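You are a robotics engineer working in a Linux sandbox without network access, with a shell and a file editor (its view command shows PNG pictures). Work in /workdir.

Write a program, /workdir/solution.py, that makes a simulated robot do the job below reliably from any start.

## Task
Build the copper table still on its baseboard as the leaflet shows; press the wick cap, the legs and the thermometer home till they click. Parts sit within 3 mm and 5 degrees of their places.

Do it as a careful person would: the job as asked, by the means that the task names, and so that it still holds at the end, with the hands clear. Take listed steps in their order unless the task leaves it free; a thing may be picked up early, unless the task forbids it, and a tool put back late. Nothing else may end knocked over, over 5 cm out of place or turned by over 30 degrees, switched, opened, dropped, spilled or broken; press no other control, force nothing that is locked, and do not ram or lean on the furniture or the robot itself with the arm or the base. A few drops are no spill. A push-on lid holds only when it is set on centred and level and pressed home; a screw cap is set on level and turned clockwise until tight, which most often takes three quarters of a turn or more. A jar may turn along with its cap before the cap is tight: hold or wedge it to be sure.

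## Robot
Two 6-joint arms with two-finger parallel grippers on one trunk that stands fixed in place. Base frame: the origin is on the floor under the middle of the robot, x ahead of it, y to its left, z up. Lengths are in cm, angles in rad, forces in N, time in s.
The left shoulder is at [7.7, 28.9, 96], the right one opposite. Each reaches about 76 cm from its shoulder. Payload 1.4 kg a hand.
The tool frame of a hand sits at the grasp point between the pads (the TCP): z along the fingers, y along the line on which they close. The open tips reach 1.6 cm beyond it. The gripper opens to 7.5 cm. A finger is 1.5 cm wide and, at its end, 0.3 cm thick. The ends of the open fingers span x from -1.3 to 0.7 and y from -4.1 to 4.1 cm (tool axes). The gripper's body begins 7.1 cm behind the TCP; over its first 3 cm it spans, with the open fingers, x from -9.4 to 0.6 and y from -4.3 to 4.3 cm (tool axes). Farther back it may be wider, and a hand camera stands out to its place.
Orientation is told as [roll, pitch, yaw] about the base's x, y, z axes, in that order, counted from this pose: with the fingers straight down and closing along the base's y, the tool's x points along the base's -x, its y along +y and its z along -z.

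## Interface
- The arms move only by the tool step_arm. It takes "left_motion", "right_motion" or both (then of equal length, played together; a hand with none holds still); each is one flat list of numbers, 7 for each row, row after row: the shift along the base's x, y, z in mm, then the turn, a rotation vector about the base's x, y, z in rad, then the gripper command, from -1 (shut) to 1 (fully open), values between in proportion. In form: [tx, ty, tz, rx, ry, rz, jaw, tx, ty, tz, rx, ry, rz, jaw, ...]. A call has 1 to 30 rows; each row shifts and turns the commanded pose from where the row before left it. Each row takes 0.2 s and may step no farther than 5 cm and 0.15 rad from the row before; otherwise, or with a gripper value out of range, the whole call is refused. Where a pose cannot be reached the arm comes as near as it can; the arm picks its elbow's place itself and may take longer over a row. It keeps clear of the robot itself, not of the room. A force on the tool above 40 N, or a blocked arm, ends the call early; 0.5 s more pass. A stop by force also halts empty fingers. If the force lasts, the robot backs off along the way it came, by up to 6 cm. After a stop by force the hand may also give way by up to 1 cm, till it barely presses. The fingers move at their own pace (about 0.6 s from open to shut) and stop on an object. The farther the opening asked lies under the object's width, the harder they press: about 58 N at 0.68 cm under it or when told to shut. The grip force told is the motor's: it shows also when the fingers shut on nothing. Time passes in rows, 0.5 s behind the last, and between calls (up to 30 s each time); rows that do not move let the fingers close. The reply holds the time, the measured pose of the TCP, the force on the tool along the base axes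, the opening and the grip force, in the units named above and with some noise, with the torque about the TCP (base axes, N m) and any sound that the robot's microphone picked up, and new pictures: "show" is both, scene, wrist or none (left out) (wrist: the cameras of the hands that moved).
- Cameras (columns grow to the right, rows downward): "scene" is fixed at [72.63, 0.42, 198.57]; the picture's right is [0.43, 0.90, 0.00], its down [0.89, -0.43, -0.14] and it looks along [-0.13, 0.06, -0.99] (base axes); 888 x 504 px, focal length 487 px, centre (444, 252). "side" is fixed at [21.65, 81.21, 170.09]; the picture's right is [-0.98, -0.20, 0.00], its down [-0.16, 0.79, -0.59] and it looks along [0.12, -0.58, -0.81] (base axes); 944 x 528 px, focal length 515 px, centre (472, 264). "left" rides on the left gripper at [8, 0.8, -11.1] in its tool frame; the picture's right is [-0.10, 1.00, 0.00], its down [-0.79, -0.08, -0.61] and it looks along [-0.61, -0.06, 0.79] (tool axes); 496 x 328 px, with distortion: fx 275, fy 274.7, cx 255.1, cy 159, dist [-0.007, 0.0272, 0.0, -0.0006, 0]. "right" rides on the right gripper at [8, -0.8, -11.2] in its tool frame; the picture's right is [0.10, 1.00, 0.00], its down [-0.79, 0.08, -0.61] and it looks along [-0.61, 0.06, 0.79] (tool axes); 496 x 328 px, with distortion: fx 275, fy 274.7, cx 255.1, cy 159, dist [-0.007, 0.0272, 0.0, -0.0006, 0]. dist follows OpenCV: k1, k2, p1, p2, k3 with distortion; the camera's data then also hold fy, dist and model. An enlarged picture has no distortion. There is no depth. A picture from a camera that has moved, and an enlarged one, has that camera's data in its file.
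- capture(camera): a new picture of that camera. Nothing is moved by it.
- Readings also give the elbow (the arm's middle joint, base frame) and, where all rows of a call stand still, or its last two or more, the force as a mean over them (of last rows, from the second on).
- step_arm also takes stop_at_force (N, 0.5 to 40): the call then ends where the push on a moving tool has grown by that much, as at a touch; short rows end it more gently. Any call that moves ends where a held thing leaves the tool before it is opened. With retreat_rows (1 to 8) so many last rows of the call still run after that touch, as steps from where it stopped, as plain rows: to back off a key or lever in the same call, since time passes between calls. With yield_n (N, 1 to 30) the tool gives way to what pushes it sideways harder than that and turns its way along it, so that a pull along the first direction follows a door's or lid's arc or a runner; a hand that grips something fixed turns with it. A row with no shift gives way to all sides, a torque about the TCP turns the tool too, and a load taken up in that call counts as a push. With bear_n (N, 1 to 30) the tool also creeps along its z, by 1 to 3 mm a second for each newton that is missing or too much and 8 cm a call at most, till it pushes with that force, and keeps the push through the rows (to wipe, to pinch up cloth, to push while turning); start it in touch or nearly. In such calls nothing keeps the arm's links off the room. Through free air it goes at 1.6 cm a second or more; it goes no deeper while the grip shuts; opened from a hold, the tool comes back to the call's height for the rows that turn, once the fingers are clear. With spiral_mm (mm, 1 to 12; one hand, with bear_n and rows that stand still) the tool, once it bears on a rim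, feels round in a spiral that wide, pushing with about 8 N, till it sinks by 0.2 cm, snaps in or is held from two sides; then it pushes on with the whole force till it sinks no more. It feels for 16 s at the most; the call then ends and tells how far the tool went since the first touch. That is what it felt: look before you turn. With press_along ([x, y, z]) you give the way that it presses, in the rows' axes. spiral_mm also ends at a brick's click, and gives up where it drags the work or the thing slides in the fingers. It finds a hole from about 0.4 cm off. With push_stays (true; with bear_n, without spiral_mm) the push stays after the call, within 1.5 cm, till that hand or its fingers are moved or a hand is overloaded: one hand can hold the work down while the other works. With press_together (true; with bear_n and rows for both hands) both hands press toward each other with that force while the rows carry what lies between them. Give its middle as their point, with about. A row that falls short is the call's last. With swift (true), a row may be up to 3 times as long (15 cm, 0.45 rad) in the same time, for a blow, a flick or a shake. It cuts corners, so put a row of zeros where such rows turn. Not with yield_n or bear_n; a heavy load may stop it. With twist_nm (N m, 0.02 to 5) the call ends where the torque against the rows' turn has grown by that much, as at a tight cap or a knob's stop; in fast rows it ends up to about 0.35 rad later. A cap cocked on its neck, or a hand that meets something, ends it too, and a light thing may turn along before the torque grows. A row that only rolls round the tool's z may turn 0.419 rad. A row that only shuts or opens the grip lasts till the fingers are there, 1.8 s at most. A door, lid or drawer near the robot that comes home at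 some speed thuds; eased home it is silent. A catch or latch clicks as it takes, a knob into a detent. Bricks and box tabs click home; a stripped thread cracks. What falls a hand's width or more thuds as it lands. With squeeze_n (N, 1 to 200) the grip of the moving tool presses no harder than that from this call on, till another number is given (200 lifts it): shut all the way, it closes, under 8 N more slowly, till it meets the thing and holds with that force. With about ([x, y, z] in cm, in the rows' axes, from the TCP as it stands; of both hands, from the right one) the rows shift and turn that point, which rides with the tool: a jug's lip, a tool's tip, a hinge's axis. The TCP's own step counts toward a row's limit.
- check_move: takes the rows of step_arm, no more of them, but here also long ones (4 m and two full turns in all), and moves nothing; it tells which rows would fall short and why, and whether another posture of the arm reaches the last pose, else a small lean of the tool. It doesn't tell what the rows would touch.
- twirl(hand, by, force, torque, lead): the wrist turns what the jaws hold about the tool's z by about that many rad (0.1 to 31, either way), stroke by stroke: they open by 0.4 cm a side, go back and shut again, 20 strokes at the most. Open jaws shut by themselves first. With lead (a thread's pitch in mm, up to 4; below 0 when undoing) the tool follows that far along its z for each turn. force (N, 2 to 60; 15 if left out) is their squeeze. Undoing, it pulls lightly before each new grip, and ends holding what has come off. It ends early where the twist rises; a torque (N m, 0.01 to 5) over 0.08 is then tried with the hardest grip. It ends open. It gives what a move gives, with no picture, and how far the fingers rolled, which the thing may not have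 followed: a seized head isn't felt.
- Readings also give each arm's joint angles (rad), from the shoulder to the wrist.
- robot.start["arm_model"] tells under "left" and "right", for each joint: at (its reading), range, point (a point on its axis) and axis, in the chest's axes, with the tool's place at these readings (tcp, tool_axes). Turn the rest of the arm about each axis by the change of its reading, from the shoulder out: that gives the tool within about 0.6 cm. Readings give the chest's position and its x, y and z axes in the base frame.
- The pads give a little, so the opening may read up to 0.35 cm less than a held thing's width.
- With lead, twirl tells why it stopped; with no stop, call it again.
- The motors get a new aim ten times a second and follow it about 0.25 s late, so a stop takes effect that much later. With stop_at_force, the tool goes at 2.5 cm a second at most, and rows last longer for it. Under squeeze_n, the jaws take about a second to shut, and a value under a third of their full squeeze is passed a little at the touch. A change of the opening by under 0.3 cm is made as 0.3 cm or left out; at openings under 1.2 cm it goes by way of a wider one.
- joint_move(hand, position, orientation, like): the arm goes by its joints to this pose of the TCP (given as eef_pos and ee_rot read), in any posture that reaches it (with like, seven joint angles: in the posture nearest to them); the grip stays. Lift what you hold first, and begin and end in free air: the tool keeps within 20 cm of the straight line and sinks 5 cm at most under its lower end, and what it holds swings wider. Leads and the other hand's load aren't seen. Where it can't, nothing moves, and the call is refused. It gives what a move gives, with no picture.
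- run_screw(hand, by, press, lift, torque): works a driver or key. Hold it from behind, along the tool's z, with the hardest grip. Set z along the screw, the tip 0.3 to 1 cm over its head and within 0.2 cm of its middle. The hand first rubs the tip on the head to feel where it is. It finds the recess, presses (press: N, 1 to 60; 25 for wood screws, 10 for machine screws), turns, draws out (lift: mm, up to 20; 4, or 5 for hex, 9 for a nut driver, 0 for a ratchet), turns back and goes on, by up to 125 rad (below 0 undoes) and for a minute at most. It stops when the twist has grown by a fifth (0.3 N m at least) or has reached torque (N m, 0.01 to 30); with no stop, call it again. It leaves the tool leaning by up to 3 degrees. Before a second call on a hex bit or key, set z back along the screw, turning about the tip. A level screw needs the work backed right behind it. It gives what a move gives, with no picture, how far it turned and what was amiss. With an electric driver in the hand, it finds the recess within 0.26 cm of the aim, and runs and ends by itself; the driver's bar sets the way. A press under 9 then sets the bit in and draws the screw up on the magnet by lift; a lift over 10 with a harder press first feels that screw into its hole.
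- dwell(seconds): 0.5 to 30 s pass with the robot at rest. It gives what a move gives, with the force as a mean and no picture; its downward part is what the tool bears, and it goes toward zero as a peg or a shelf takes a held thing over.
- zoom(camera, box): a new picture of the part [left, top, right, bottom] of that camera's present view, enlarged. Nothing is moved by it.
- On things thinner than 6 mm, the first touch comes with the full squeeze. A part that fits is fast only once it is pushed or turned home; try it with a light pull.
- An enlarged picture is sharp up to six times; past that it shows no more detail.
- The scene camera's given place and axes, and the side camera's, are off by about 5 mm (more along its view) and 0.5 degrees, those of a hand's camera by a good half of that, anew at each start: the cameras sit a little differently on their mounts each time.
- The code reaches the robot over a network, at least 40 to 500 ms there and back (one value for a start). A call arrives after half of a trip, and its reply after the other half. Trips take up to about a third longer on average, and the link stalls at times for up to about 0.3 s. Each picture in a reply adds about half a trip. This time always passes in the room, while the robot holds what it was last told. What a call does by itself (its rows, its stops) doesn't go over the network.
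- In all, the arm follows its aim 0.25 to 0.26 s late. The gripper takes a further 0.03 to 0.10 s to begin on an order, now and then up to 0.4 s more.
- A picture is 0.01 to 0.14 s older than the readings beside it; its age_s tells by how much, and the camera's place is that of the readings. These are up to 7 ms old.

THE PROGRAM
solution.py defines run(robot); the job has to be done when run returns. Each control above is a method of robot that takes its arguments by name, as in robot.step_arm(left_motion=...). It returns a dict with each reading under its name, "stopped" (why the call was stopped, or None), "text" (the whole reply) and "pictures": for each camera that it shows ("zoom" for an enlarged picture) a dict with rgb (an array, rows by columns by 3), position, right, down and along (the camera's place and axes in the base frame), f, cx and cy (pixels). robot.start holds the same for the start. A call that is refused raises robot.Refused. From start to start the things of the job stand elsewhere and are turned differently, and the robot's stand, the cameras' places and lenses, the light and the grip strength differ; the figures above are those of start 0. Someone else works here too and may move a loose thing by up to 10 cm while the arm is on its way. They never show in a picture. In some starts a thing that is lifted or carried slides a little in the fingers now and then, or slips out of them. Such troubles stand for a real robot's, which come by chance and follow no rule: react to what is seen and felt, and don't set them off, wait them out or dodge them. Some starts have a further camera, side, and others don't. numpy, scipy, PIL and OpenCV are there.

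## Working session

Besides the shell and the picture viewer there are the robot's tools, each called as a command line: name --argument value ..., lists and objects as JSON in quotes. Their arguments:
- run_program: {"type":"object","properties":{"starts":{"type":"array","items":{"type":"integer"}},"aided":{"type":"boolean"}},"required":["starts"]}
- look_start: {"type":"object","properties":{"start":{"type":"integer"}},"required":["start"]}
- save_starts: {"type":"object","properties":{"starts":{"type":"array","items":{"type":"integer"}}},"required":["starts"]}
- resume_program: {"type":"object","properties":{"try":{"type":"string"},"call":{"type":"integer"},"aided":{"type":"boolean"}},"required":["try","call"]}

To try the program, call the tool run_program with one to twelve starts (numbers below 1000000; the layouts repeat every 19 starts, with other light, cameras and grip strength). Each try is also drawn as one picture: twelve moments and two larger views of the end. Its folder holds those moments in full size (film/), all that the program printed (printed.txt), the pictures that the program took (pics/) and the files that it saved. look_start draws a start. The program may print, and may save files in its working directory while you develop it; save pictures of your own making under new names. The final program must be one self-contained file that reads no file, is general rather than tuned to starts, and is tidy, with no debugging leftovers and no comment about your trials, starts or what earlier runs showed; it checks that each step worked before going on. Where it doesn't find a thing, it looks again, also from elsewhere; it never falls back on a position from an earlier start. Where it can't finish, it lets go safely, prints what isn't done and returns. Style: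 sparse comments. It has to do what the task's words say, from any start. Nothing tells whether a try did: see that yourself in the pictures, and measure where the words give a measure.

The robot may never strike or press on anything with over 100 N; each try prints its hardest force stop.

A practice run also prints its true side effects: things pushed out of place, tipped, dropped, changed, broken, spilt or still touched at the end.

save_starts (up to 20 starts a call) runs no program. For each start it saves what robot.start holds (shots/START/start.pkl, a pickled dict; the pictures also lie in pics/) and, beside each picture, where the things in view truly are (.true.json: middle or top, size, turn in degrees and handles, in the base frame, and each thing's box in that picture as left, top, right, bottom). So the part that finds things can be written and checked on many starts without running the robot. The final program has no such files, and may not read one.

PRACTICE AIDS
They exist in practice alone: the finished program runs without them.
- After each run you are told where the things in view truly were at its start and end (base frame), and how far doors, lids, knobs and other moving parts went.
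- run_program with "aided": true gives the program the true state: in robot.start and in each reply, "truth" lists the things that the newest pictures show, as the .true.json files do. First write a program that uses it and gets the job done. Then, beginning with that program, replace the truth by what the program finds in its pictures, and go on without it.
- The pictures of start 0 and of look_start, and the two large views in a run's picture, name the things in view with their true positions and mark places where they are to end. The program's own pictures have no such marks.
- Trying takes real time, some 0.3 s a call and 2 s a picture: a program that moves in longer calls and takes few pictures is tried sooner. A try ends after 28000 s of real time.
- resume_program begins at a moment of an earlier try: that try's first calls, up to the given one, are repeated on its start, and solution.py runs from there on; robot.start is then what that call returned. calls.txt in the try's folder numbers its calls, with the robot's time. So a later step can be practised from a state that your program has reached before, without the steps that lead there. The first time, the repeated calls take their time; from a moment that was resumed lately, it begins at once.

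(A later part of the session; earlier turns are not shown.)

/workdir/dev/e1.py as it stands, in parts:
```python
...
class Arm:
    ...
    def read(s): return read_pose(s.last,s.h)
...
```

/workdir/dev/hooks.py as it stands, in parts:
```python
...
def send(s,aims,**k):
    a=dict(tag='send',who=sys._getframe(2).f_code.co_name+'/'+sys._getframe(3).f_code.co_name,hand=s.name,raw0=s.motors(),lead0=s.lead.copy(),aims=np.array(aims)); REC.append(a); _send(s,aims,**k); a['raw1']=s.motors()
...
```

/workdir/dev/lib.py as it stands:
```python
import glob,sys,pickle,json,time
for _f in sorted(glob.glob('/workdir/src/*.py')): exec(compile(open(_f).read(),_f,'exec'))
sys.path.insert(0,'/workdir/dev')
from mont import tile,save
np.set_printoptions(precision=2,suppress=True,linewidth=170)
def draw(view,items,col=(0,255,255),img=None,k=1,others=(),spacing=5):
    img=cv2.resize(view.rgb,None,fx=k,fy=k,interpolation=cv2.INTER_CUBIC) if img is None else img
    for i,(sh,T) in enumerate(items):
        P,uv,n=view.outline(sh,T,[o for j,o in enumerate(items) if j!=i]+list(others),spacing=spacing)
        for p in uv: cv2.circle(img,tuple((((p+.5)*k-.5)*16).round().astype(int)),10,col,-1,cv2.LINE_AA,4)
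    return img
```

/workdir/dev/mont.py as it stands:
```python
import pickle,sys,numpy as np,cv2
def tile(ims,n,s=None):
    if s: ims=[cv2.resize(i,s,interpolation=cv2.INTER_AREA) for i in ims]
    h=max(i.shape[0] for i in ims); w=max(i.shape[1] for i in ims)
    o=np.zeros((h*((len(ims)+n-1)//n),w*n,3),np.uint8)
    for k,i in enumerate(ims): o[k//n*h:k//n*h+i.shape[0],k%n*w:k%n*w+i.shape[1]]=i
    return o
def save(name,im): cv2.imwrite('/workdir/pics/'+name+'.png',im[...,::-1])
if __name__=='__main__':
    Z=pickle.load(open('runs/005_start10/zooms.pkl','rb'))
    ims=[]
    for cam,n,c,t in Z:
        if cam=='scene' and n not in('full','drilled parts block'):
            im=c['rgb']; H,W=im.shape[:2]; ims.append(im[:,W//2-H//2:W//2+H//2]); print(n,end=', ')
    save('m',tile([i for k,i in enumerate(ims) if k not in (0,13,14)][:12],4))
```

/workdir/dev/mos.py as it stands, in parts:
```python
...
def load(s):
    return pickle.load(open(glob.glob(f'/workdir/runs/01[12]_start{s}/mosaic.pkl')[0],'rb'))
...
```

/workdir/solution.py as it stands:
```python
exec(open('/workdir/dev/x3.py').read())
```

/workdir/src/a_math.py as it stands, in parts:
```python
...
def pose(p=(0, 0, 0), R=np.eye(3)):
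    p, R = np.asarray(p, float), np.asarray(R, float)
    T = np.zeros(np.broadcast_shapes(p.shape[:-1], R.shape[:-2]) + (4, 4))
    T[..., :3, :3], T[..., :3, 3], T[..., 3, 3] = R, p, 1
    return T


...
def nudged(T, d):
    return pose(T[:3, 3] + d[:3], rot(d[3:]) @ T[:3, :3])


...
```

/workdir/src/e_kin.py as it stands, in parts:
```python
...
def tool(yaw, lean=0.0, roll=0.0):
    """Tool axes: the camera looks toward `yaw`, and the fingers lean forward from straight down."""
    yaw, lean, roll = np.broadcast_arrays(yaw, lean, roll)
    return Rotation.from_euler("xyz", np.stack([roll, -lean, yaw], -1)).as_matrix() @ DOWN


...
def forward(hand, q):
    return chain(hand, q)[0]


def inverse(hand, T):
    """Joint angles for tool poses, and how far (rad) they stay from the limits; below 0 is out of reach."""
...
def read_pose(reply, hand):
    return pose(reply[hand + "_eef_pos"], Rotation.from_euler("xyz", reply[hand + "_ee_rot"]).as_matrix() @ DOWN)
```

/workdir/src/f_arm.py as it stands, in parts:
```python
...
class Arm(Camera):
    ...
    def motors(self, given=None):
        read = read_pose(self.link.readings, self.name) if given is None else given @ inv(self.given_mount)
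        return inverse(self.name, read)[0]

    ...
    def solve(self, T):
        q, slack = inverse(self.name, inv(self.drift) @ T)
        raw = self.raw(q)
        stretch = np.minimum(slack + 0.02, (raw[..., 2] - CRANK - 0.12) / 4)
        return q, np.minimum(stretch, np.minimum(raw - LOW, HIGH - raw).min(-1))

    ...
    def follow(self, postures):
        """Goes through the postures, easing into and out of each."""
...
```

run_program --starts '[15,16,2,10]' --aided true

```text
start 15: the program ran to its end; ended at 629 s after 389 calls; force stops 0; side effects: none; picture: runs/015_start15/film.png
truly, at the start (base frame, cm): still baseboard middle [44.3, -4.2, 78.4], turned -98.0 degrees; spirit burner middle [28.3, -1.5, 75.8], turned 100.0 degrees; stand ring middle [42.8, 29.1, 75.9], turned -89.0 degrees; copper boiler middle [25.8, 32.2, 78.4], turned -48.0 degrees; herb sieve middle [44.4, 45.6, 76.8], turned 50.0 degrees; onion head middle [29.4, -41.0, 78.9], turned -176.0 degrees; receiving glass middle [44.0, -33.4, 76.3], turned -162.0 degrees; copper cooler middle [25.8, -22.1, 77.9], turned 35.0 degrees; copper coil middle [65.0, -58.5, 76.6], turned 105.0 degrees; wick cap middle [53.6, 16.4, 75.3], turned 129.0 degrees; stand leg middle [53.5, -30.9, 79.6], turned -90.0 degrees; stand leg middle [53.5, -34.4, 79.6], turned -90.0 degrees; stand leg middle [53.5, -37.9, 79.6], turned -90.0 degrees; dial thermometer middle [57.6, -30.0, 75.8], turned -92.0 degrees; ring rest middle [42.8, 29.1, 74.9], turned -109.0 degrees; drilled parts block middle [53.5, -40.1, 75.1], turned -90.0 degrees
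truly, at the end (base frame, cm): still baseboard middle [44.3, -4.2, 78.4], turned -98.0 degrees; spirit burner middle [45.5, 4.1, 77.6], turned 122.0 degrees; stand ring middle [45.4, 4.2, 85.0], turned 143.0 degrees; copper boiler middle [26.4, 27.2, 78.4], turned -47.0 degrees; herb sieve middle [44.4, 45.6, 76.8], turned 50.0 degrees; onion head middle [29.4, -41.0, 78.9], turned -176.0 degrees; receiving glass middle [44.0, -33.4, 76.3], turned -162.0 degrees; copper cooler middle [25.8, -22.1, 77.9], turned 35.0 degrees; copper coil middle [65.0, -58.5, 76.6], turned 105.0 degrees; wick cap middle [45.5, 4.1, 79.9], turned 92.0 degrees; stand leg middle [51.2, 3.4, 80.8], turned -58.0 degrees; stand leg middle [43.2, 9.5, 80.8], turned -27.0 degrees; stand leg middle [41.9, -0.4, 80.8], turned -36.0 degrees; dial thermometer middle [57.6, -30.0, 75.8], turned -92.0 degrees; ring rest middle [42.6, 29.0, 74.9], turned -107.0 degrees

start 16: the program ran to its end; ended at 396 s after 239 calls; force stops 1, the hardest at 45 N; side effects: none; picture: runs/015_start16/film.png
truly, at the start (base frame, cm): still baseboard middle [43.0, 10.0, 78.4], turned -90.0 degrees; spirit burner middle [26.7, 13.7, 75.8], turned -103.0 degrees; stand ring middle [54.0, 38.8, 75.9], turned -86.0 degrees; copper boiler middle [27.6, 30.7, 78.4], turned -80.0 degrees; herb sieve middle [60.4, 23.4, 76.8], turned -95.0 degrees; onion head middle [43.6, -22.0, 78.9], turned -86.0 degrees; receiving glass middle [22.9, -0.7, 76.3], turned 128.0 degrees; copper cooler middle [29.3, -15.0, 77.9], turned -26.0 degrees; copper coil middle [37.9, -30.6, 76.6], turned -41.0 degrees; wick cap middle [29.6, -3.2, 75.3], turned -180.0 degrees; stand leg middle [53.5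, -14.3, 79.6], turned -92.0 degrees; stand leg middle [53.4, -17.7, 79.6], turned -92.0 degrees; stand leg middle [53.2, -21.2, 79.6], turned -92.0 degrees; dial thermometer middle [57.3, -5.9, 75.8], turned 125.0 degrees; ring rest middle [54.0, 38.8, 74.9], turned -106.0 degrees; drilled parts block middle [53.2, -23.5, 75.1], turned -92.0 degrees
truly, at the end (base frame, cm): still baseboard middle [43.0, 10.0, 78.4], turned -90.0 degrees; spirit burner middle [42.9, 18.5, 77.6], turned -60.0 degrees; stand ring middle [54.0, 38.8, 75.9], turned -86.0 degrees; copper boiler middle [27.6, 30.7, 78.4], turned -80.0 degrees; herb sieve middle [60.4, 23.4, 76.8], turned -95.0 degrees; onion head middle [38.4, -27.4, 78.9], turned -91.0 degrees; receiving glass middle [22.9, -0.7, 76.3], turned 128.0 degrees; copper cooler middle [29.3, -15.0, 77.9], turned -26.0 degrees; copper coil middle [37.9, -30.6, 76.6], turned -41.0 degrees; wick cap middle [42.9, 18.5, 79.9], turned -149.0 degrees; stand leg middle [48.8, 18.5, 80.8], turned -59.0 degrees; stand leg middle [53.3, -17.6, 79.6], turned -92.0 degrees; stand leg middle [53.2, -21.1, 79.6], turned -92.0 degrees; dial thermometer middle [57.3, -5.9, 75.8], turned 125.0 degrees; drilled parts block middle [53.1, -23.4, 75.1], turned -92.0 degrees; leaflet middle [74.6, -3.2, 87.3], turned -96.0 degrees

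start 2: the program ran to its end; ended at 1085 s after 639 calls; force stops 0; side effects: still worm is still touched; picture: runs/015_start2/film.png
truly, at the start (base frame, cm): still baseboard middle [46.1, -4.2, 78.4], turned -99.0 degrees; spirit burner middle [31.1, 10.1, 75.8], turned -118.0 degrees; stand ring middle [51.4, 24.2, 75.9], turned -94.0 degrees; copper boiler middle [35.7, 29.8, 78.4], turned 61.0 degrees; herb sieve middle [33.3, 42.3, 76.8], turned -61.0 degrees; onion head middle [37.0, -31.6, 78.9], turned -93.0 degrees; receiving glass middle [23.5, 1.3, 76.3], turned 110.0 degrees; copper cooler middle [25.4, -34.6, 77.9], turned 128.0 degrees; copper coil middle [59.4, -44.2, 76.6], turned 139.0 degrees; wick cap middle [31.9, -3.6, 75.3], turned 37.0 degrees; stand leg middle [49.4, -26.0, 79.6], turned -90.0 degrees; stand leg middle [49.4, -29.5, 79.6], turned -90.0 degrees; stand leg middle [49.4, -33.0, 79.6], turned -90.0 degrees; dial thermometer middle [39.7, -54.5, 75.8], turned -89.0 degrees; ring rest middle [51.4, 24.2, 74.9], turned -114.0 degrees; drilled parts block middle [49.4, -35.2, 75.1], turned -90.0 degrees
truly, at the end (base frame, cm): still baseboard middle [46.1, -4.2, 78.4], turned -99.0 degrees; spirit burner middle [47.4, 4.2, 77.6], turned -109.0 degrees; stand ring middle [47.5, 4.1, 85.0], turned -99.0 degrees; copper boiler middle [47.5, 4.1, 87.1], turned 42.0 degrees; herb sieve middle [47.5, 4.1, 90.9], turned -118.0 degrees; onion head middle [37.0, -31.6, 78.9], turned -93.0 degrees; receiving glass middle [44.4, -15.9, 78.1], turned 100.0 degrees; copper cooler middle [45.1, -10.5, 85.9], turned -99.0 degrees; copper coil middle [45.0, -9.0, 95.9], turned -122.0 degrees; wick cap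 middle [47.4, 4.2, 79.9], turned 161.0 degrees; stand leg middle [53.2, 3.3, 80.8], turned -60.0 degrees; stand leg middle [45.3, 9.6, 80.8], turned -48.0 degrees; stand leg middle [43.8, -0.3, 80.8], turned -46.0 degrees; dial thermometer middle [39.7, -54.5, 75.8], turned -89.0 degrees; ring rest middle [51.4, 24.2, 74.9], turned -113.0 degrees; leaflet middle [72.1, 4.2, 87.3], turned -85.0 degrees

start 10: the program ran to its end; ended at 395 s after 296 calls; force stops 0; side effects: still leg1 is still touched; picture: runs/015_start10/film.png
truly, at the start (base frame, cm): still baseboard middle [42.0, 9.9, 78.4], turned -89.0 degrees; spirit burner middle [24.9, 19.7, 75.8], turned -83.0 degrees; stand ring middle [54.3, 42.0, 75.9], turned -102.0 degrees; copper boiler middle [37.9, 56.6, 78.4], turned -165.0 degrees; herb sieve middle [37.6, 37.1, 76.8], turned 92.0 degrees; onion head middle [30.3, -15.8, 78.9], turned -3.0 degrees; receiving glass middle [55.3, -3.1, 76.3], turned 8.0 degrees; copper cooler middle [26.1, 4.1, 77.9], turned -51.0 degrees; copper coil middle [44.3, -25.0, 76.7], turned -75.0 degrees; wick cap middle [27.6, 26.3, 75.3], turned 157.0 degrees; stand leg middle [50.5, -12.5, 79.6], turned -88.0 degrees; stand leg middle [50.6, -16.0, 79.6], turned -88.0 degrees; stand leg middle [50.7, -19.5, 79.6], turned -88.0 degrees; dial thermometer middle [59.6, -20.3, 75.8], turned -96.0 degrees; drilled parts block middle [50.8, -21.7, 75.1], turned -88.0 degrees; ring rest middle [54.3, 42.0, 74.9], turned -122.0 degrees
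truly, at the end (base frame, cm): still baseboard middle [42.0, 9.9, 78.4], turned -89.0 degrees; spirit burner middle [41.9, 18.5, 77.6], turned -29.0 degrees; stand ring middle [54.3, 42.0, 75.9], turned -102.0 degrees; copper boiler middle [37.9, 56.6, 78.4], turned -165.0 degrees; herb sieve middle [37.6, 37.1, 76.8], turned 92.0 degrees; onion head middle [30.3, -15.8, 78.9], turned -3.0 degrees; receiving glass middle [55.3, -3.1, 76.3], turned 8.0 degrees; copper cooler middle [26.1, 4.1, 77.9], turned -51.0 degrees; copper coil middle [44.3, -24.9, 76.7], turned -73.0 degrees; wick cap middle [41.9, 18.5, 79.9], turned -179.0 degrees; stand leg middle [47.7, 18.5, 80.8], turned -68.0 degrees; stand leg middle [49.0, 21.4, 84.5], turned -65.0 degrees; stand leg middle [50.5, -19.2, 79.6], turned -88.0 degrees; dial thermometer middle [59.6, -20.3, 75.8], turned -96.0 degrees; ring rest middle [54.3, 42.0, 74.9], turned -122.0 degrees; leaflet middle [73.4, 5.7, 87.3], turned -88.0 degrees
```

```bash
cd /workdir && grep -v "seek#" runs/015_start2/log.txt | cut -c1-150 | head -150
```

```text
[32 88s] CAL 0.41 [-0.2 -0.6  0. ] [] [ 0.41  0.07 -0.05 -0.43 -2.17  1.96] [-1.76  0.31 -0.17  1.83  2.19  4.39]
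[32 88s] STEP burner
[32 88s]   choose burner 0.26 left lean 16 z 2.0
[43 104s]   took burner w 5.02 local [-2.7  1.1 -0.6  0.2 -0.6 -0.1]
[45 115s]    step | None right hand out of reach, approached as far as the arm can: row 29 (row 29: the arm would meet the other arm; short by 0.6 cm 
[45 115s]   post right
[47 115s]    measure [ 1.  -0.5 22.6  0.2 -0.   0.1]
[49 119s]    lower True [-0.6  0.4 -0.3  0.2  0.1  0.1]
[51 119s]    measure [-0.9  0.7 -0.3  0.3  0.2  0.1]
[56 124s]    measure [-0.2  0.2 -0.4 -0.1  0.   0. ]
[59 130s]    lower True [ 1.1 -0.2  3.5 -0.2 -0.3  0. ]
[61 130s]    measure [ 1.4 -0.5  3.4 -0.3 -0.4  0.1]
[61 130s]   enter True
[62 133s]    bear 3 dev [-0.2  0.7 -1.5 -0.  -0.2  0.1] F [1.0, 0.4, 4.2] [-0.09, -0.09, 0.02] lean 16
[63 134s]    bear 0 dev [-0.   0.4 -0.4 -0.  -0.1  0.1] F [-1.9, 0.9, -0.6] [-0.04, 0.01, 0.02] lean 16
[63 134s]   press True
[65 134s]    measure [-0.5  0.7  1.1  0.2  0.4  0.1]
[72 156s] SEATED True [-0.1  0.7  0.4 -0.1  0.2  0.1]
[72 156s] STEP cap
[72 156s]   choose cap 1.53 left lean 0 z 1.4
[83 173s]   took cap w 2.55 local [-0.7  0.7  0.5 -0.3 -0.2  0.1]
[85 185s]   post right
[87 185s]    measure [ 0.4  1.2 25.   0.4 -0.2 -0.2]
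[91 191s]    lower True [ 0.9 -0.2 -0.4 -0.2 -0.2  0.2]
[93 191s]    measure [ 0.9 -0.1 -0.5 -0.2 -0.4  0.2]
[98 196s]    measure [-0.1 -0.5 -1.  -0.2  0.1 -0. ]
[103 202s]    measure [-1.3  0.5 -4.7 -0.   0.4  0.1]
[108 208s]    measure [-0.2  0.7 -2.1  0.3  0.1 -0.1]
[113 213s]    measure [ 2.  -0.4  4.9 -0.1 -0.6  0.3]
[118 221s]    lower True [-0.1 -0.   1.  -0.1  0.1  0. ]
[120 221s]    measure [ 0.  -0.1  1.3 -0.2  0.   0.1]
[120 221s]   enter True
[121 225s]    bear 4 dev [ 0.   0.8 -0.3  0.1  0.   0.1] F [-1.3, 2.1, 5.3] [0.03, 0.01, 0.03] lean 0
[122 226s]    step | None heard: snap
[122 226s]    bear 8 dev [-0.3  1.1 -2.1  0.2  0.2  0.1] F [2.0, -1.5, 9.7] [0.03, 0.06, 0.01] lean 0
[123 228s]    bear 0 dev [-0.1 -0.2 -0.6 -0.2  0.2  0.1] F [-0.1, -0.3, 1.2] [0.04, 0.04, -0.01] lean 0
[123 228s]   press True
[125 228s]    measure [-0.4 -0.2  0.2 -0.3  0.3 -0. ]
[132 247s] SEATED True [-0.3 -0.1  0.1 -0.2  0.4 -0. ]
[132 247s] STEP leg
[132 247s]   choose leg 0.32 right lean 32 z 6.5
[144 264s]   took leg w 0.86 local [-0.7  0.7 -0.7 -0.1  0.2 -0.1]
[146 275s]   post left
[148 275s]    measure [-0.4  3.  35.2  1.  -0.8  0.4]
[150 280s]    lower True [-1.2 -0.  -2.3 -0.2  0.1  0.1]
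[152 280s]    measure [-1.4 -0.9 -2.9 -0.2  0.3  0.1]
[157 286s]    measure [-1.4 -2.2 -3.3 -0.1  0.5 -0.1]
[162 291s]    measure [ 0.7  0.3  0.2  0.1 -0.4 -0.1]
[167 296s]    measure [ 1.6  1.4  4.2  0.2 -0.4  0. ]
[172 302s]    measure [-0.4 -0.9 -4.6 -0.3  0.1  0. ]
[174 306s]    lower False [ 0.5  0.5 10.8 -0.  -0.1  0.1]
[176 306s]    measure [ 0.7  0.5 11.6  0.  -0.   0.1]
[176 306s]   enter True
[177 310s]    bear 4 dev [-0.5 -0.3 -5.  -0.1  0.2  0.1] F [2.7, 2.2, 2.0] [0.02, -0.02, 0.0] lean 32
[178 312s]    bear 8 dev [-1.2 -0.7 -6.5 -0.2  0.4  0.1] F [3.8, 1.4, 6.5] [0.06, 0.0, 0.0] lean 32
[179 313s]    bear 12 dev [-2.2 -1.3 -8.  -0.4  0.7  0. ] F [0.3, 0.0, 9.6] [0.07, -0.04, 0.02] lean 32
[180 314s]    step | None heard: snap
[180 314s]    bear 16 dev [ -2.9  -1.7 -10.6  -0.4   0.8   0. ] F [3.5, 2.0, 15.8] [-0.1, 0.45, 0.06] lean 32
[181 317s]    bear 0 dev [-0.2  0.  -5.5  0.1 -0.   0.1] F [-2.1, -1.4, -3.6] [0.09, -0.01, 0.03] lean 32
[181 317s]   press True
[183 317s]    measure [ 0.2  0.1 -0.2  0.1  0.1  0.1]
[190 339s] SEATED True [ 0.1  0.1 -0.1  0.1  0.1 -0. ]
[190 339s] STEP leg
[190 339s]   choose leg 0.28 right lean 32 z 6.5
[200 353s]   took leg w 0.88 local [ 0.8  0.2  0.3  0.4  1.2 -0.1]
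[202 364s]   post left
[204 364s]    measure [-2.1  2.  34.5  1.8 -1.3 -0. ]
[207 370s]    lower True [-0.1 -1.   0.9  0.   0.2  0.2]
[209 370s]    measure [ 0.2 -2.2  0.7 -0.2  0.5  0.2]
[214 375s]    measure [-3.1 -2.3 -2.1 -0.8  0.8  0.1]
[219 381s]    measure [-0.2  1.4  1.5  0.5 -0.3  0. ]
[224 387s]    measure [-0.8 -2.1 -1.3 -0.3  0.3  0.1]
[229 392s]    measure [-1.5 -1.  -3.8 -0.3  0.4  0. ]
[233 399s]    lower True [-0.6 -0.3  1.9  0.3 -0.1 -0.1]
[235 399s]    measure [-0.2  0.1  2.5  0.3 -0.1 -0.1]
[235 399s]   enter True
[236 403s]    bear 4 dev [-0.5 -0.4 -1.1  0.2  0.  -0.1] F [-0.1, 0.9, 4.5] [-0.01, 0.06, -0.01] lean 33
[237 405s]    bear 8 dev [-1.1 -0.7 -2.3 -0.1  0.3 -0. ] F [-0.3, 0.0, 7.3] [0.02, -0.02, 0.04] lean 33
[238 406s]    bear 12 dev [-2.1 -0.7 -3.4 -0.   0.6  0.2] F [1.0, 0.2, 12.4] [0.01, 0.06, -0.04] lean 33
[239 408s]    step | None heard: snap
[239 408s]    bear 16 dev [-3.6 -0.8 -5.9 -0.2  0.8  0.3] F [-0.4, -1.4, 14.2] [-0.01, 0.02, 0.0] lean 33
[240 410s]    bear 0 dev [-0.   0.5 -1.6  0.2 -0.2  0. ] F [-4.0, -3.2, -3.6] [0.09, -0.17, -0.02] lean 33
[240 410s]   press True
[242 410s]    measure [ 0.1  0.1 -0.2 -0.1  0.2 -0. ]
[249 433s] SEATED True [ 0.4  0.2 -0.1  0.  -0.2  0. ]
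[249 433s] STEP leg
[249 433s]   choose leg 0.07 right lean 16 z 5.0
[260 449s]   took leg w 0.88 local [-0.9 -0.2 -0.2 -0.  -0.2  0. ]
[262 460s]   post left
[264 460s]    measure [-1.2 -1.5 33.1  0.7 -0.3  0.1]
[268 467s]    lower True [-2.5  0.6 -1.8  0.1  0.2  0.1]
[270 467s]    measure [-2.9  1.1 -1.3  0.1  0.5  0. ]
[275 473s]    measure [ 1.7  1.5  2.   0.3 -0.3  0.1]
[280 480s]    measure [-1.3 -1.  -3.4 -0.1  0.5  0. ]
[285 486s]    measure [ 0.1 -0.7 -2.9 -0.4  0.3 -0. ]
[290 493s]    measure [-0.2  0.2  1.1  0.5 -0.5 -0. ]
[291 497s]    lower False [ 2.3  2.1 23.5  0.7 -0.7 -0. ]
[293 497s]    measure [ 3.3  2.7 24.   0.6 -0.9 -0. ]
[293 497s]   enter False
[297 504s]    lower True [ 0.3  0.5  2.7  0.1 -0.1 -0. ]
[299 504s]    measure [ 0.2  0.6  2.6  0.1 -0.1 -0. ]
[304 510s]    measure [ 0.4  0.6 -2.8  0.   0.1 -0. ]
[309 516s]    measure [-0.3 -0.7  0.5  0.1  0.1  0.1]
[314 522s]    measure [-1.3 -0.1  0.4 -0.   0.1 -0.1]
[319 528s]    measure [ 0.3  1.4  2.2  0.2 -0.1 -0. ]
[325 537s]    lower True [ 0.3 -0.3  1.3 -0.3 -0.1 -0.1]
[327 537s]    measure [-0.3  0.2  1.5 -0.2  0.  -0.1]
[327 537s]   enter True
[328 541s]    bear 4 dev [-0.7  0.3 -0.1 -0.2  0.1 -0. ] F [0.6, 0.1, 7.0] [0.01, 0.05, 0.01] lean 16
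[329 543s]    bear 8 dev [-1.2  0.3 -0.5 -0.1  0.2 -0. ] F [-2.6, -1.7, 9.3] [0.02, 0.05, -0.05] lean 16
[330 544s]    step | None heard: snap
[330 544s]    bear 12 dev [-1.8  0.2 -2.  -0.1  0.3 -0.1] F [1.0, 1.7, 15.5] [0.1, 0.13, -0.02] lean 16
[331 546s]    bear 0 dev [-0.9  0.9 -0.6  0.1  0.1 -0. ] F [-1.5, -1.4, -0.6] [0.04, 0.0, -0.05] lean 16
[331 546s]   press True
[333 546s]    measure [-0.6  0.5  0.2  0.1  0.3 -0. ]
[340 569s] SEATED True [-0.2  0.2  0.3  0.1  0.1 -0. ]
[340 569s] STEP ring
[340 569s]   choose ring 0.50 left lean 0 z 0.5
[351 587s]   took ring w 2.31 local [ 1.3 -0.  -0.2  0.  -0.  -1.4]
[353 598s]   post right
[355 598s]    measure [ 1.2  2.1 27.6  0.9 -0.2  2.2]
[358 604s]    lower True [ 0.8 -0.6  2.5 -0.4 -0.2 -0. ]
[360 604s]    measure [ 0.3 -0.5  2.6 -0.2  0.   0.1]
[365 610s]    measure [ 1.7 -1.   3.  -0.2 -0.3  0.2]
[370 617s]    measure [ 0.7 -0.7  0.6 -0.1 -0.1 -0.2]
[375 624s]    measure [ 0.3  0.7  0.6  0.1 -0.1  0.1]
[380 630s]    measure [-0.6 -0.4 -0.5 -0.1  0.1  0.1]
[384 638s]    lower True [ 0.4 -0.4  2.6 -0.2 -0.3  0. ]
[386 638s]    measure [ 0.1 -0.7  3.2 -0.2 -0.4 -0. ]
[386 638s]   enter True
[387 642s]    bear 3 dev [-0.9 -0.3 -2.  -0.   0.1 -0. ] F [-1.3, 2.2, -0.1] [-0.01, 0.02, -0.01] lean 1
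[388 644s]    bear 0 dev [-0.1 -0.5 -0.6 -0.1 -0.2 -0. ] F [3.7, -4.1, -1.1] [0.07, 0.16, 0.05] lean 1
[388 644s]   press True
[390 644s]    measure [ 0.3 -0.6  1.   0.  -0.2 -0. ]
[397 668s] SEATED True [ 0.2 -0.5  0.1  0.1  0.1  0. ]
[397 668s] STEP boiler
[397 668s]   choose boiler 0.06 left lean 24 z 8.2
[407 682s]   took boiler w 5.13 local [-0.2  1.6 -0.7  0.2  0.2 -0.3]
[409 693s]   post right
[411 693s]    measure [ 4.1  2.2 37.   1.4 -0.8  0.1]
[414 700s]    lower True [-0.2  0.7  1.3 -0.3 -0.3  0.2]
[416 700s]    measure [ 0.3  0.8  1.1  0.  -0.6  0.1]
[421 706s]    measure [ 0.5 -0.7  2.  -0.1 -0.3  0.1]
[426 712s]    measure [ 2.9 -0.1  0.5 -0.2 -0.3  0.2]
[431 718s]    measure [ 1.5 -1.   2.  -0.2 -0.4 -0.2]
[436 724s]    measure [ 0.5 -0.8 -2.2 -0.1  0.1 -0.2]
[444 736s]    lower True [-0.4  0.   3.  -0.2 -0.4  0.2]
[446 736s]    measure [ 0.2 -0.   2.9 -0.2 -0.2  0. ]
[446 736s]   enter True
[447 741s]    bear 3 dev [-0.5  0.8  0.9 -0.1 -0.2 -0. ] F [1.4, 0.0, 2.7] [0.12, 0.04, -0.02] lean 24
```

```bash
cd /workdir && cat > dev/t.py <<'E'
exec(open('/workdir/dev/lib.py').read())
R=[r for r in pickle.load(open(sys.argv[1]+'/rec.pkl','rb')) if r['tag']=='send' and r['hand']==sys.argv[2] and 'raw1' in r]
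# absolute command in joint space
start=pickle.load(open('shots/%s/start.pkl'%sys.argv[3],'rb')); h=sys.argv[2]; cmd=read_pose(start,h)
np.set_printoptions(precision=1,suppress=True,linewidth=170,formatter={'float':lambda x:'%5.1f'%x})
for i,r in enumerate(R):
    P=forward(h,np.vstack([r['raw0']+r['lead0'],r['aims']]))
    q0=inverse(h,cmd)[0]
    for d in gap(P[:-1],P[1:]): cmd=nudged(cmd,d)
    q1=inverse(h,cmd)[0]
    if int(sys.argv[4])<=i<int(sys.argv[5]): print(i,'%-11s'%r['who'][:11],len(r['aims']),'dcmd',np.clip((q1-q0)*1e3,-99,99),'dq',np.clip((r['raw1']-r['raw0'])*1e3,-99,99),'lead',(q1-r['raw1'])*1e3)
E
ls shots | tr '\n' ' '; python3 dev/t.py runs/015_start2 right 2 14 60
```

```text
0 1 10 11 12 13 14 15 16 17 18 2 3 4 5 6 7 8 9 14 line/reach  1 dcmd [-10.3   0.3  -0.2  -2.5   9.5  -2.7] dq [ -7.6   1.1  -3.6   0.9  10.8  -1.9] lead [ 29.5  10.3  11.9 -37.3  -7.6  -8.9]
15 line/reach  1 dcmd [ -3.1   1.7  -0.3  -1.7  -8.9  -2.3] dq [  1.1   0.6  -0.2  -8.8  -9.6   1.6] lead [ 25.3  11.4  11.8 -30.2  -7.0 -12.8]
16 line/reach  1 dcmd [ -4.2   0.6   0.0  12.8   8.5  -5.6] dq [ -7.1  -0.7   1.1   0.8   3.7  -4.3] lead [ 28.1  12.7  10.8 -18.2  -2.2 -14.1]
17 line/reach  1 dcmd [  4.5   1.7  -1.5   4.9   1.2  -0.0] dq [  3.4   3.0  -3.8   9.7   0.0  -1.4] lead [ 29.2  11.4  13.0 -23.0  -1.0 -12.7]
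18 take/new    4 dcmd [  0.0   0.0   0.0   0.0   0.0   0.0] dq [  0.1   2.2  -0.6   0.5  -0.5   1.5] lead [ 29.2   9.1  13.7 -23.5  -0.5 -14.2]
19 line/reach  4 dcmd [ -0.8 -83.2 -44.0  99.0   0.0  -0.9] dq [ -0.7 -52.5 -39.6  99.0   0.9  -0.5] lead [ 29.1 -21.6   9.3 -21.8  -1.4 -14.7]
20 line/reach  1 dcmd [ -0.9 -12.1  -6.1   0.9  -1.2  -1.0] dq [ -1.9 -13.5  -4.7   1.7  -0.4  -1.8] lead [ 30.2 -20.2   7.8 -22.6  -2.2 -13.9]
21 follow/trav 14 dcmd [ 99.0  99.0 -99.0  99.0  26.2 -23.0] dq [ 99.0  99.0 -99.0  99.0  23.0 -12.8] lead [ 20.4  38.2 -46.6   7.4   1.0 -24.0]
22 line/reach  2 dcmd [ -4.2  34.2 -28.3  16.4 -16.8   0.6] dq [ -1.7  37.3 -33.7  24.6 -14.6  -0.6] lead [ 18.0  34.4 -39.4  -1.7  -1.2 -22.9]
23 line/lower  1 dcmd [ -3.8   0.8  40.3 -43.6  13.3   2.4] dq [ -2.1   2.7  31.6 -36.4   5.3   1.9] lead [ 16.3  32.5 -30.8  -8.9   6.7 -22.4]
24 line/reach  1 dcmd [ -0.7 -10.6 -12.1   2.0  -1.4   4.8] dq [ -1.1   0.5  -3.3   0.9  -0.7   1.8] lead [ 16.7  21.4 -39.5  -7.8   6.0 -19.4]
25 line/reach  1 dcmd [ -0.2  -9.1  -1.0   0.8  -1.0   0.1] dq [ -0.1  -0.6 -16.6   0.7  -0.7  -0.8] lead [ 16.5  13.0 -24.0  -7.7   5.7 -18.4]
26 line/reach  1 dcmd [ -0.0  -3.4  28.1  -0.8   0.4   1.1] dq [ -1.8  -2.1  23.1  -2.1   3.3   0.6] lead [ 18.3  11.7 -19.0  -6.5   2.8 -18.0]
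27 line/reach  1 dcmd [  9.4  -1.9 -18.2   0.3 -11.7  -0.2] dq [  4.0   0.5  -4.7   3.7  -3.0   0.0] lead [ 23.7   9.2 -32.6  -9.9  -5.9 -18.3]
28 line/reach  1 dcmd [  4.2  -2.7  -1.8  -9.6  -2.8  -0.1] dq [  4.9   2.1  -8.2  -2.2  -7.7   0.7] lead [ 23.1   4.4 -26.2 -17.3  -1.0 -19.0]
29 line/reach  1 dcmd [ -1.1 -14.8  18.2  -1.8  10.2  -0.5] dq [ -0.1  -6.4  11.0  -8.2   2.7   0.3] lead [ 22.1  -3.9 -19.0 -10.9   6.5 -19.8]
30 line/reach  1 dcmd [ -2.2  21.8 -24.3  21.1   3.2  -1.6] dq [ -0.5   0.6  -3.4  10.3   3.1  -1.1] lead [ 20.3  17.3 -39.8  -0.1   6.5 -20.3]
31 line/reach  1 dcmd [ -2.2   5.7  -9.0   3.7   0.3  -1.9] dq [ -0.6   1.7  -4.6   3.7  -1.9   1.1] lead [ 18.7  21.3 -44.3  -0.1   8.8 -23.2]
32 line/reach  1 dcmd [ -2.2   4.3  -5.2   0.6   2.6  -1.8] dq [ -2.0  -1.7  -5.4  -2.9   2.3  -1.4] lead [ 18.5  27.2 -44.2   3.5   9.1 -23.6]
33 line/reach  1 dcmd [ -1.3  15.7  19.1  -2.4   0.7   1.1] dq [ -2.1  11.7   3.0   4.6   6.0  -0.4] lead [ 19.4  31.3 -28.0  -3.5   3.7 -22.0]
34 line/reach  1 dcmd [  0.2 -25.7   5.1 -17.1 -15.4   1.0] dq [  1.3  -1.9   2.9 -10.3 -12.8  -0.6] lead [ 18.3   7.4 -25.8 -10.3   1.1 -20.4]
35 line/reach  1 dcmd [  0.2  -5.0   1.8   4.9  11.7   2.8] dq [  1.0  -1.4   4.6  -2.5   4.4   0.8] lead [ 17.4   3.8 -28.7  -3.0   8.5 -18.4]
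36 line/lower  1 dcmd [ -0.9  -1.4  17.2 -21.2   2.5   3.2] dq [ -2.3   1.5  -1.2  -0.1   1.7  -1.1] lead [ 18.8   1.0 -10.2 -24.2   9.3 -14.1]
37 line/lower  1 dcmd [ -0.9   7.5   7.7 -10.2   0.1   0.1] dq [  0.2  -1.5  10.3 -15.7   1.0   0.9] lead [ 17.8  10.0 -12.8 -18.6   8.3 -14.9]
38 bear/new    4 dcmd [  4.9  39.1  27.0  35.7  -7.9  -4.3] dq [  2.7   7.7  29.8 -33.3   0.4   1.0] lead [ 20.0  41.4 -15.5  50.3   0.1 -20.2]
39 bear/new    3 dcmd [  0.2  27.0  20.1  33.4  -2.6   0.7] dq [ -0.7   3.2  -2.4   4.4   0.5   0.5] lead [ 20.9  65.3   6.9  79.3  -3.0 -20.0]
40 bear/new    3 dcmd [  0.2  27.1  20.0  33.4  -0.6   0.7] dq [  2.4   1.5   1.6   2.9  -0.7   0.5] lead [ 18.7  90.8  25.4 109.8  -3.0 -19.9]
41 bear/new    3 dcmd [  0.3  27.1  19.9  33.4  -0.6   0.6] dq [  0.4  -0.7  10.2  -9.5  -0.2   0.3] lead [ 18.6 118.6  35.1 152.7  -3.3 -19.6]
42 bear/new    8 dcmd [ -0.8 -99.0 -87.3 -99.0   6.4  -2.9] dq [ -1.7  -7.2  -2.1  -8.3  -0.6  -2.1] lead [ 19.5   9.3 -50.2  23.1   3.7 -20.4]
43 line/releas 1 dcmd [  0.0  -0.2  10.5 -17.1  -0.1  -0.1] dq [  1.1   0.5  -1.2   0.4  -2.6   0.9] lead [ 18.5   8.5 -38.5   5.6   6.2 -21.4]
44 release/sea 4 dcmd [  0.0   0.0   0.0   0.0   0.0   0.0] dq [ -0.1   0.7  -2.9   2.2   0.0  -0.1] lead [ 18.5   7.8 -35.6   3.4   6.1 -21.3]
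45 line/reach  5 dcmd [-10.8 -99.0  99.0 -48.4   8.6  -9.3] dq [ -9.4 -99.0  99.0 -26.2   2.8  -3.4] lead [ 17.1   3.3  -9.4 -18.9  11.9 -27.2]
46 follow/trav 25 dcmd [-99.0 -99.0  99.0  99.0 -53.7  73.2] dq [-99.0 -99.0  99.0  99.0 -52.6  84.3] lead [ -7.9 -68.1  66.0  -1.4  10.5 -38.0]
47 follow/trav 16 dcmd [ 99.0  99.0  99.0 -99.0 -35.7  59.5] dq [ 99.0  99.0  99.0 -99.0 -15.6  33.6] lead [ 37.3   1.2  30.1 -35.2  -9.6 -12.2]
48 line/reach  5 dcmd [-12.8  99.0 -99.0 -75.8   1.4 -24.1] dq [ -3.9  99.0 -99.0 -74.3  -3.9 -17.7] lead [ 28.5   5.4  19.1 -36.7  -4.3 -18.5]
49 line/reach  1 dcmd [ -3.6   2.3   2.2   0.1   7.7   8.1] dq [ -3.3   0.6   0.4  -0.6   6.6   0.6] lead [ 28.1   7.1  20.9 -36.0  -3.1 -11.1]
50 line/reach  1 dcmd [ -0.9   2.7  -1.4   1.9  -5.0   3.6] dq [ -1.5   0.7   0.9  -0.6  -0.3   0.4] lead [ 28.7   9.1  18.6 -33.5  -7.8  -7.8]
51 take/new    4 dcmd [  0.0   0.0   0.0   0.0   0.0   0.0] dq [  0.5   0.6  -1.7   2.1  -2.9   1.2] lead [ 28.2   8.5  20.3 -35.6  -4.8  -9.0]
52 line/reach  4 dcmd [ -0.7 -86.3 -45.6  99.0  -0.0  -0.7] dq [ -0.1 -53.6 -45.1  99.0   0.6   0.2] lead [ 27.6 -24.1  19.9 -30.5  -5.5  -9.9]
53 line/reach  1 dcmd [ -0.7 -11.9  -1.2  -7.9  -0.1  -1.4] dq [ -1.0 -12.2  -0.4  -3.6  -1.5  -0.2] lead [ 27.9 -23.8  19.1 -34.8  -4.1 -11.1]
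54 follow/trav 18 dcmd [ 99.0  99.0 -99.0  99.0 -14.5  54.4] dq [ 99.0  99.0 -99.0  99.0 -17.8  64.2] lead [ 20.6  36.1 -33.1  -6.9  -0.8 -21.0]
55 line/reach  2 dcmd [ -7.9  60.5 -83.4  61.9  -2.3 -14.9] dq [ -3.3  63.2 -80.5  63.0  -4.7  -5.9] lead [ 15.7  33.2 -36.4  -7.2   1.8 -30.2]
56 line/reach  1 dcmd [ -3.7 -11.8   1.2  -8.0   2.8  -1.7] dq [ -3.5   0.1  -3.4  -3.8  -1.1  -1.3] lead [ 15.5  21.3 -31.8 -11.4   5.7 -30.6]
57 line/lower  1 dcmd [ -0.7  12.2  32.8 -22.8   6.9  -0.3] dq [ -3.2  -0.3  21.8 -19.7   8.9  -4.3] lead [ 18.0  33.8 -20.7 -14.4   3.6 -26.6]
58 line/reach  1 dcmd [ 11.5 -11.1  10.5 -13.3  -9.7   9.5] dq [  7.3  -0.1  15.5 -14.1 -10.4   3.6] lead [ 22.2  22.7 -25.7 -13.6   4.4 -20.7]
59 line/reach  1 dcmd [  2.8 -10.3 -11.1  -2.9   2.6   3.7] dq [  2.7  -0.2  -1.1 -10.6   3.6   0.6] lead [ 22.3  12.7 -35.7  -5.9   3.4 -17.7]
```

```bash
cd /workdir && cat > dev/x4.py <<'E'
exec(open('/workdir/dev/lib.py').read()); exec(open('/workdir/dev/hooks.py').read())
def run(robot):
    J=Job(robot); arm=J.arms[1]; out=[]
    T=pose([45,-12,98],tool(.4,30*DEG)); arm.follow([arm.solve(T)[0]]); R=J.link.readings
    def mv(tag,d,n=1):
        a=arm.motors()+arm.lead; arm.send(np.linspace(a,a+np.array(d)*1e-3,n+1)[1:])
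        out.append(dict(tag=tag,d=np.array(d,float),n=n,q=arm.motors(),j=np.array(R['right_joint angles']),F=R['right_contact_force'],t=R['t'],read=read_pose(R,'right')))
    E=np.eye(6)
    for i in range(4): mv('rest',np.zeros(6))
    for j in (2,1):
        for s,k in ((1,9),(-1,14),(1,12)):
            for i in range(k): mv('ramp%d'%j,E[j]*s*4)
    for n in (1,5):
        for j in (2,1):
            for s in (-1,1,-1,1):
                mv('step%d'%j,E[j]*s*25,n); mv('rest',np.zeros(6))
    d=np.array([1,0,0,1,1,1])
    for s,k in ((1,7),(-1,10),(1,10)):
        for i in range(k): mv('rampw',d*s*3)
    pickle.dump(out,open('x4.pkl','wb')); print(R['text'])
E
echo "exec(open('/workdir/dev/x4.py').read())" > solution.py; for s in 15 16 10; do echo == $s; grep -v "seek#" runs/015_start$s/log.txt | cut -c1-170 | tail -n 22 | grep -v "^  File\|^    [a-zA-Z^~]"; done;  grep -v "seek#" runs/015_start2/log.txt | cut -c1-150 | tail -n +151 | grep -v "measure\|lower\|bear 0\|File"
```

```text
== 15
[377 601s]    bear 3 dev [-0.9  0.9 -1.3 -0.  -0.  -0.1] F [0.1, -1.2, 1.3] [0.07, 0.09, 0.02] lean 15
[378 603s]    bear 0 dev [-0.2  0.1  0.6 -0.1 -0.1 -0. ] F [2.3, -2.4, -1.1] [-0.01, 0.15, -0.04] lean 15
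[378 603s]   press True
[380 603s]    measure [-0.1  0.2  1.6 -0.1 -0.1  0. ]
[387 625s] SEATED True [-0.3 -0.1  0.2 -0.   0.   0.1]
[387 625s] STEP boiler
[387 625s]   choose boiler 0.07 left lean 16 z 8.2
[388 629s]    step | None left hand out of reach, approached as far as the arm can: row 11 (row 11: the arm would meet the robot's body; short by 1.7 cm and 0.087 rad)
[389 629s]   !! take the boiler is not where it was
[389 629s] Traceback (most recent call last):
<run_path>.Mishap: the boiler is not where it was

== 16
<run_path>.Mishap: the right arm was stopped: stopped in row 1 (right hand): the force on the tool passed its limit at 45 N (the readings are from after the stop); the co

== 10
[290 386s]    bear 20 dev [-4.9 -0.1 -1.6 -0.3  0.6 -0.3] F [-4.8, 1.0, 17.2] [0.06, 0.14, 0.01] lean 48
[291 387s]    step | None left hand out of reach, approached as far as the arm can: row 1 (row 1: the arm would meet the robot's body; short by 0.6 cm and 0.017 rad)
[291 387s]    bear 24 dev [-4.9 -0.1 -1.7 -0.3  0.7 -0.3] F [-4.5, 1.6, 16.9] [0.04, 0.18, -0.03] lean 48
[292 388s]    step | None left hand out of reach, approached as far as the arm can: row 1 (row 1: the arm would meet the robot's body; short by 0.6 cm and 0.017 rad)
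[292 388s]    bear 28 dev [-4.9 -0.1 -1.7 -0.3  0.7 -0.3] F [-4.7, 0.5, 15.9] [0.04, 0.13, -0.02] lean 48
[293 388s]    step | None left hand out of reach, approached as far as the arm can: row 1 (row 1: the arm would meet the robot's body; short by 0.7 cm and 0.017 rad)
[293 388s]    bear 32 dev [-4.9 -0.1 -1.7 -0.3  0.7 -0.3] F [-4.0, 1.5, 15.7] [0.06, 0.14, 0.02] lean 48
[294 394s]    bear 0 dev [120.  -23.5  34.   -4.6 -23.8  -0.2] F [-1.7, -0.5, 1.7] [-0.01, 0.04, -0.04] lean 48
[294 394s]   press False
[296 394s]   !! measure the leg is not seen in the fingers
[296 394s]   !! seat the leg is not seen in the fingers
[296 394s] Traceback (most recent call last):
<run_path>.Mishap: the leg is not seen in the fingers

[448 742s]   press True
[457 764s] SEATED True [ 0.3 -1.1  1.1  0.5  0.3  0. ]
[457 764s] STEP sieve
[457 764s]   choose sieve 0.08 left lean 24 z 5.1
[467 777s]   took sieve w 1.17 local [-1.   0.7  0.1 -0.1 -0.4 -0.1]
[469 788s]   post right
[512 835s]   enter True
[513 840s]    bear 3 dev [-1.   0.6 -0.8  0.1 -0.   0.1] F [1.4, 0.2, 3.9] [0.06, -0.09, 0.02] lean 24
[514 841s]   press True
[523 863s] SEATED True [-0.9  0.5  0.1  0.1 -0.1  0.1]
[523 863s] STEP glass
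[523 863s]   choose glass 0.26 right lean 16 z 3.4
[534 881s]   took glass w 3.67 local [1.2 0.3 0.2 0.  0.2 0. ]
[536 893s]   post left
[558 918s]   enter True
[559 923s]    bear 3 dev [ 0.3 -0.1 -0.8  0.1 -0.1 -0. ] F [-0.6, -0.3, 2.9] [0.1, -0.03, 0.01] lean 16
[560 924s]   press True
[570 952s] SEATED True [ 1.   0.1  0.4  0.5 -0.5 -0.1]
[570 952s] STEP cooler
[570 952s]   choose cooler 0.29 right lean 16 z 5.0
[579 965s]   took cooler w 5.74 local [-0.2  0.   0.1 -0.2  0.1  0. ]
[581 979s]   post left
[614 1023s]   enter True
[615 1028s]    bear 3 dev [-1.1 -0.1 -1.7 -0.   0.3  0.2] F [3.4, 1.8, 4.1] [0.11, 0.03, 0.01] lean 16
[616 1029s]   press True
[625 1055s] SEATED True [-1.   0.4 -0.4  0.3  0.5  1. ]
[625 1055s] STEP coil
[625 1055s]   choose coil 0.32 right lean 84 z 9.0
[636 1070s]   took coil w 1.76 local [ 0.2 -0.4  0.3 -0.2  0.3  0.3]
[638 1084s]   post left
[639 1084s]   !! seat the still is not where it was
[639 1084s] Traceback (most recent call last):
    ~~~~~~~~~~~~^^^^^^^^^^^^^^^^^^^^^^^^^^
    views = [self.register(camera, focus, radius) for camera in (arm, watcher)]
             ~~~~~~~~~~~~~^^^^^^^^^^^^^^^^^^^^^^^
    raise Mishap("the still is not where it was")
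<run_path>.Mishap: the still is not where it was
```

run_program --starts '[2,3]'

```text
start 2: the program ran to its end; ended at 149 s after 134 calls; force stops 0; side effects: none; picture: runs/016_start2/film.png
truly, at the start (base frame, cm): still baseboard middle [46.1, -4.2, 78.4], turned -99.0 degrees; spirit burner middle [31.1, 10.1, 75.8], turned -118.0 degrees; stand ring middle [51.4, 24.2, 75.9], turned -94.0 degrees; copper boiler middle [35.7, 29.8, 78.4], turned 61.0 degrees; herb sieve middle [33.3, 42.3, 76.8], turned -61.0 degrees; onion head middle [37.0, -31.6, 78.9], turned -93.0 degrees; receiving glass middle [23.5, 1.3, 76.3], turned 110.0 degrees; copper cooler middle [25.4, -34.6, 77.9], turned 128.0 degrees; copper coil middle [59.4, -44.2, 76.6], turned 139.0 degrees; wick cap middle [31.9, -3.6, 75.3], turned 37.0 degrees; stand leg middle [49.4, -26.0, 79.6], turned -90.0 degrees; stand leg middle [49.4, -29.5, 79.6], turned -90.0 degrees; stand leg middle [49.4, -33.0, 79.6], turned -90.0 degrees; dial thermometer middle [39.7, -54.5, 75.8], turned -89.0 degrees; ring rest middle [51.4, 24.2, 74.9], turned -114.0 degrees; drilled parts block middle [49.4, -35.2, 75.1], turned -90.0 degrees
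truly, at the end (base frame, cm): still baseboard middle [46.1, -4.2, 78.4], turned -99.0 degrees; spirit burner middle [31.1, 10.1, 75.8], turned -118.0 degrees; stand ring middle [51.4, 24.2, 75.9], turned -94.0 degrees; copper boiler middle [35.7, 29.8, 78.4], turned 61.0 degrees; herb sieve middle [33.3, 42.3, 76.8], turned -61.0 degrees; onion head middle [37.0, -31.6, 78.9], turned -93.0 degrees; receiving glass middle [23.5, 1.3, 76.3], turned 110.0 degrees; copper cooler middle [25.4, -34.6, 77.9], turned 128.0 degrees; copper coil middle [59.4, -44.2, 76.6], turned 139.0 degrees; wick cap middle [31.9, -3.6, 75.3], turned 37.0 degrees; stand leg middle [49.4, -26.0, 79.6], turned -90.0 degrees; stand leg middle [49.4, -29.5, 79.6], turned -90.0 degrees; stand leg middle [49.4, -33.0, 79.6], turned -90.0 degrees; dial thermometer middle [39.7, -54.5, 75.8], turned -89.0 degrees; drilled parts block middle [49.4, -35.2, 75.1], turned -90.0 degrees; ring rest middle [51.4, 24.2, 74.9], turned -114.0 degrees
t: 149.0
left_eef_pos: [31.43, 11.29, 96.98]
left_ee_rot: [0.003, -0.005, -0.002]
left_contact_force: [-0.1, -0.2, -1.2]
left_torque: [-0.03, 0.01, -0.04]
left_grip_width: 7.5
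left_finger_force: 0.0
left_joint angles: [0.562, 0.305, 0.0, 1.511, 1.321, 1.576, 0.56]
left_elbow: [14.4, 24.68, 121.2]
right_eef_pos: [44.13, -11.51, 96.07]
right_ee_rot: [0.014, -0.466, 0.403]
right_contact_force: [-0.4, -1.8, -0.5]
right_torque: [-0.02, -0.01, 0.01]
right_grip_width: 7.5
right_finger_force: 0.2
right_joint angles: [0.45, 0.321, 0.0, 1.55, 0.805, 1.578, 0.042]
right_elbow: [15.31, -25.49, 121.0]
right joints allow a turn about the tool's z of: [2.094, -2.094]
chest position: [-0.01, -0.0, 95.97]
chest axes: [[1.0, 0.0, 0.0], [0.0, 1.0, 0.0], [0.0, 0.0, 1.0]]

start 3: the program ran to its end; ended at 129 s after 134 calls; force stops 0; side effects: none; picture: runs/016_start3/film.png
truly, at the start (base frame, cm): still baseboard middle [53.0, 5.0, 78.4], turned -90.0 degrees; spirit burner middle [38.0, 13.6, 75.8], turned -131.0 degrees; stand ring middle [52.2, 38.6, 75.9], turned -73.0 degrees; copper boiler middle [36.1, 46.4, 78.4], turned -6.0 degrees; herb sieve middle [33.1, 25.5, 76.8], turned -3.0 degrees; onion head middle [45.9, -27.2, 78.9], turned -86.0 degrees; receiving glass middle [36.7, -1.6, 76.3], turned -38.0 degrees; copper cooler middle [34.2, -20.7, 77.9], turned 25.0 degrees; copper coil middle [72.2, -36.8, 76.6], turned 3.0 degrees; wick cap middle [66.8, 8.1, 75.3], turned 5.0 degrees; stand leg middle [56.4, -21.8, 79.6], turned -88.0 degrees; stand leg middle [56.5, -25.3, 79.6], turned -88.0 degrees; stand leg middle [56.6, -28.8, 79.6], turned -88.0 degrees; dial thermometer middle [65.4, -2.0, 75.8], turned 131.0 degrees; ring rest middle [52.2, 38.6, 74.9], turned -93.0 degrees; drilled parts block middle [56.7, -31.0, 75.1], turned -88.0 degrees
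truly, at the end (base frame, cm): still baseboard middle [53.0, 5.0, 78.4], turned -90.0 degrees; spirit burner middle [38.0, 13.6, 75.8], turned -131.0 degrees; stand ring middle [52.2, 38.6, 75.9], turned -73.0 degrees; copper boiler middle [36.1, 46.4, 78.4], turned -6.0 degrees; herb sieve middle [33.1, 25.5, 76.8], turned -3.0 degrees; onion head middle [45.9, -27.2, 78.9], turned -86.0 degrees; receiving glass middle [36.7, -1.6, 76.3], turned -38.0 degrees; copper cooler middle [34.2, -20.7, 77.9], turned 25.0 degrees; copper coil middle [72.2, -36.8, 76.6], turned 3.0 degrees; wick cap middle [66.8, 8.1, 75.3], turned 5.0 degrees; stand leg middle [56.4, -21.8, 79.6], turned -88.0 degrees; stand leg middle [56.5, -25.3, 79.6], turned -88.0 degrees; stand leg middle [56.6, -28.8, 79.6], turned -88.0 degrees; dial thermometer middle [65.4, -2.0, 75.8], turned 131.0 degrees; drilled parts block middle [56.7, -31.0, 75.1], turned -88.0 degrees; ring rest middle [52.2, 38.6, 74.9], turned -93.0 degrees
t: 128.7
left_eef_pos: [34.57, 19.05, 96.92]
left_ee_rot: [-0.009, -0.004, -0.002]
left_contact_force: [-0.5, -0.3, -1.1]
left_torque: [-0.01, 0.0, -0.02]
left_grip_width: 7.49
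left_finger_force: 0.2
left_joint angles: [0.318, 0.283, 0.0, 1.543, 1.309, 1.562, 0.316]
left_elbow: [14.9, 27.12, 121.41]
right_eef_pos: [43.9, -11.22, 96.01]
right_ee_rot: [0.017, -0.463, 0.398]
right_contact_force: [1.8, 0.4, 0.2]
right_torque: [-0.03, 0.03, -0.04]
right_grip_width: 7.49
right_finger_force: 0.1
right_joint angles: [0.459, 0.321, 0.0, 1.553, 0.806, 1.58, 0.054]
right_elbow: [15.29, -25.42, 121.1]
right joints allow a turn about the tool's z of: [2.094, -2.094]
chest position: [-0.0, 0.01, 95.99]
chest axes: [[1.0, 0.0, 0.0], [0.0, 1.0, 0.0], [0.0, 0.0, 1.0]]
```

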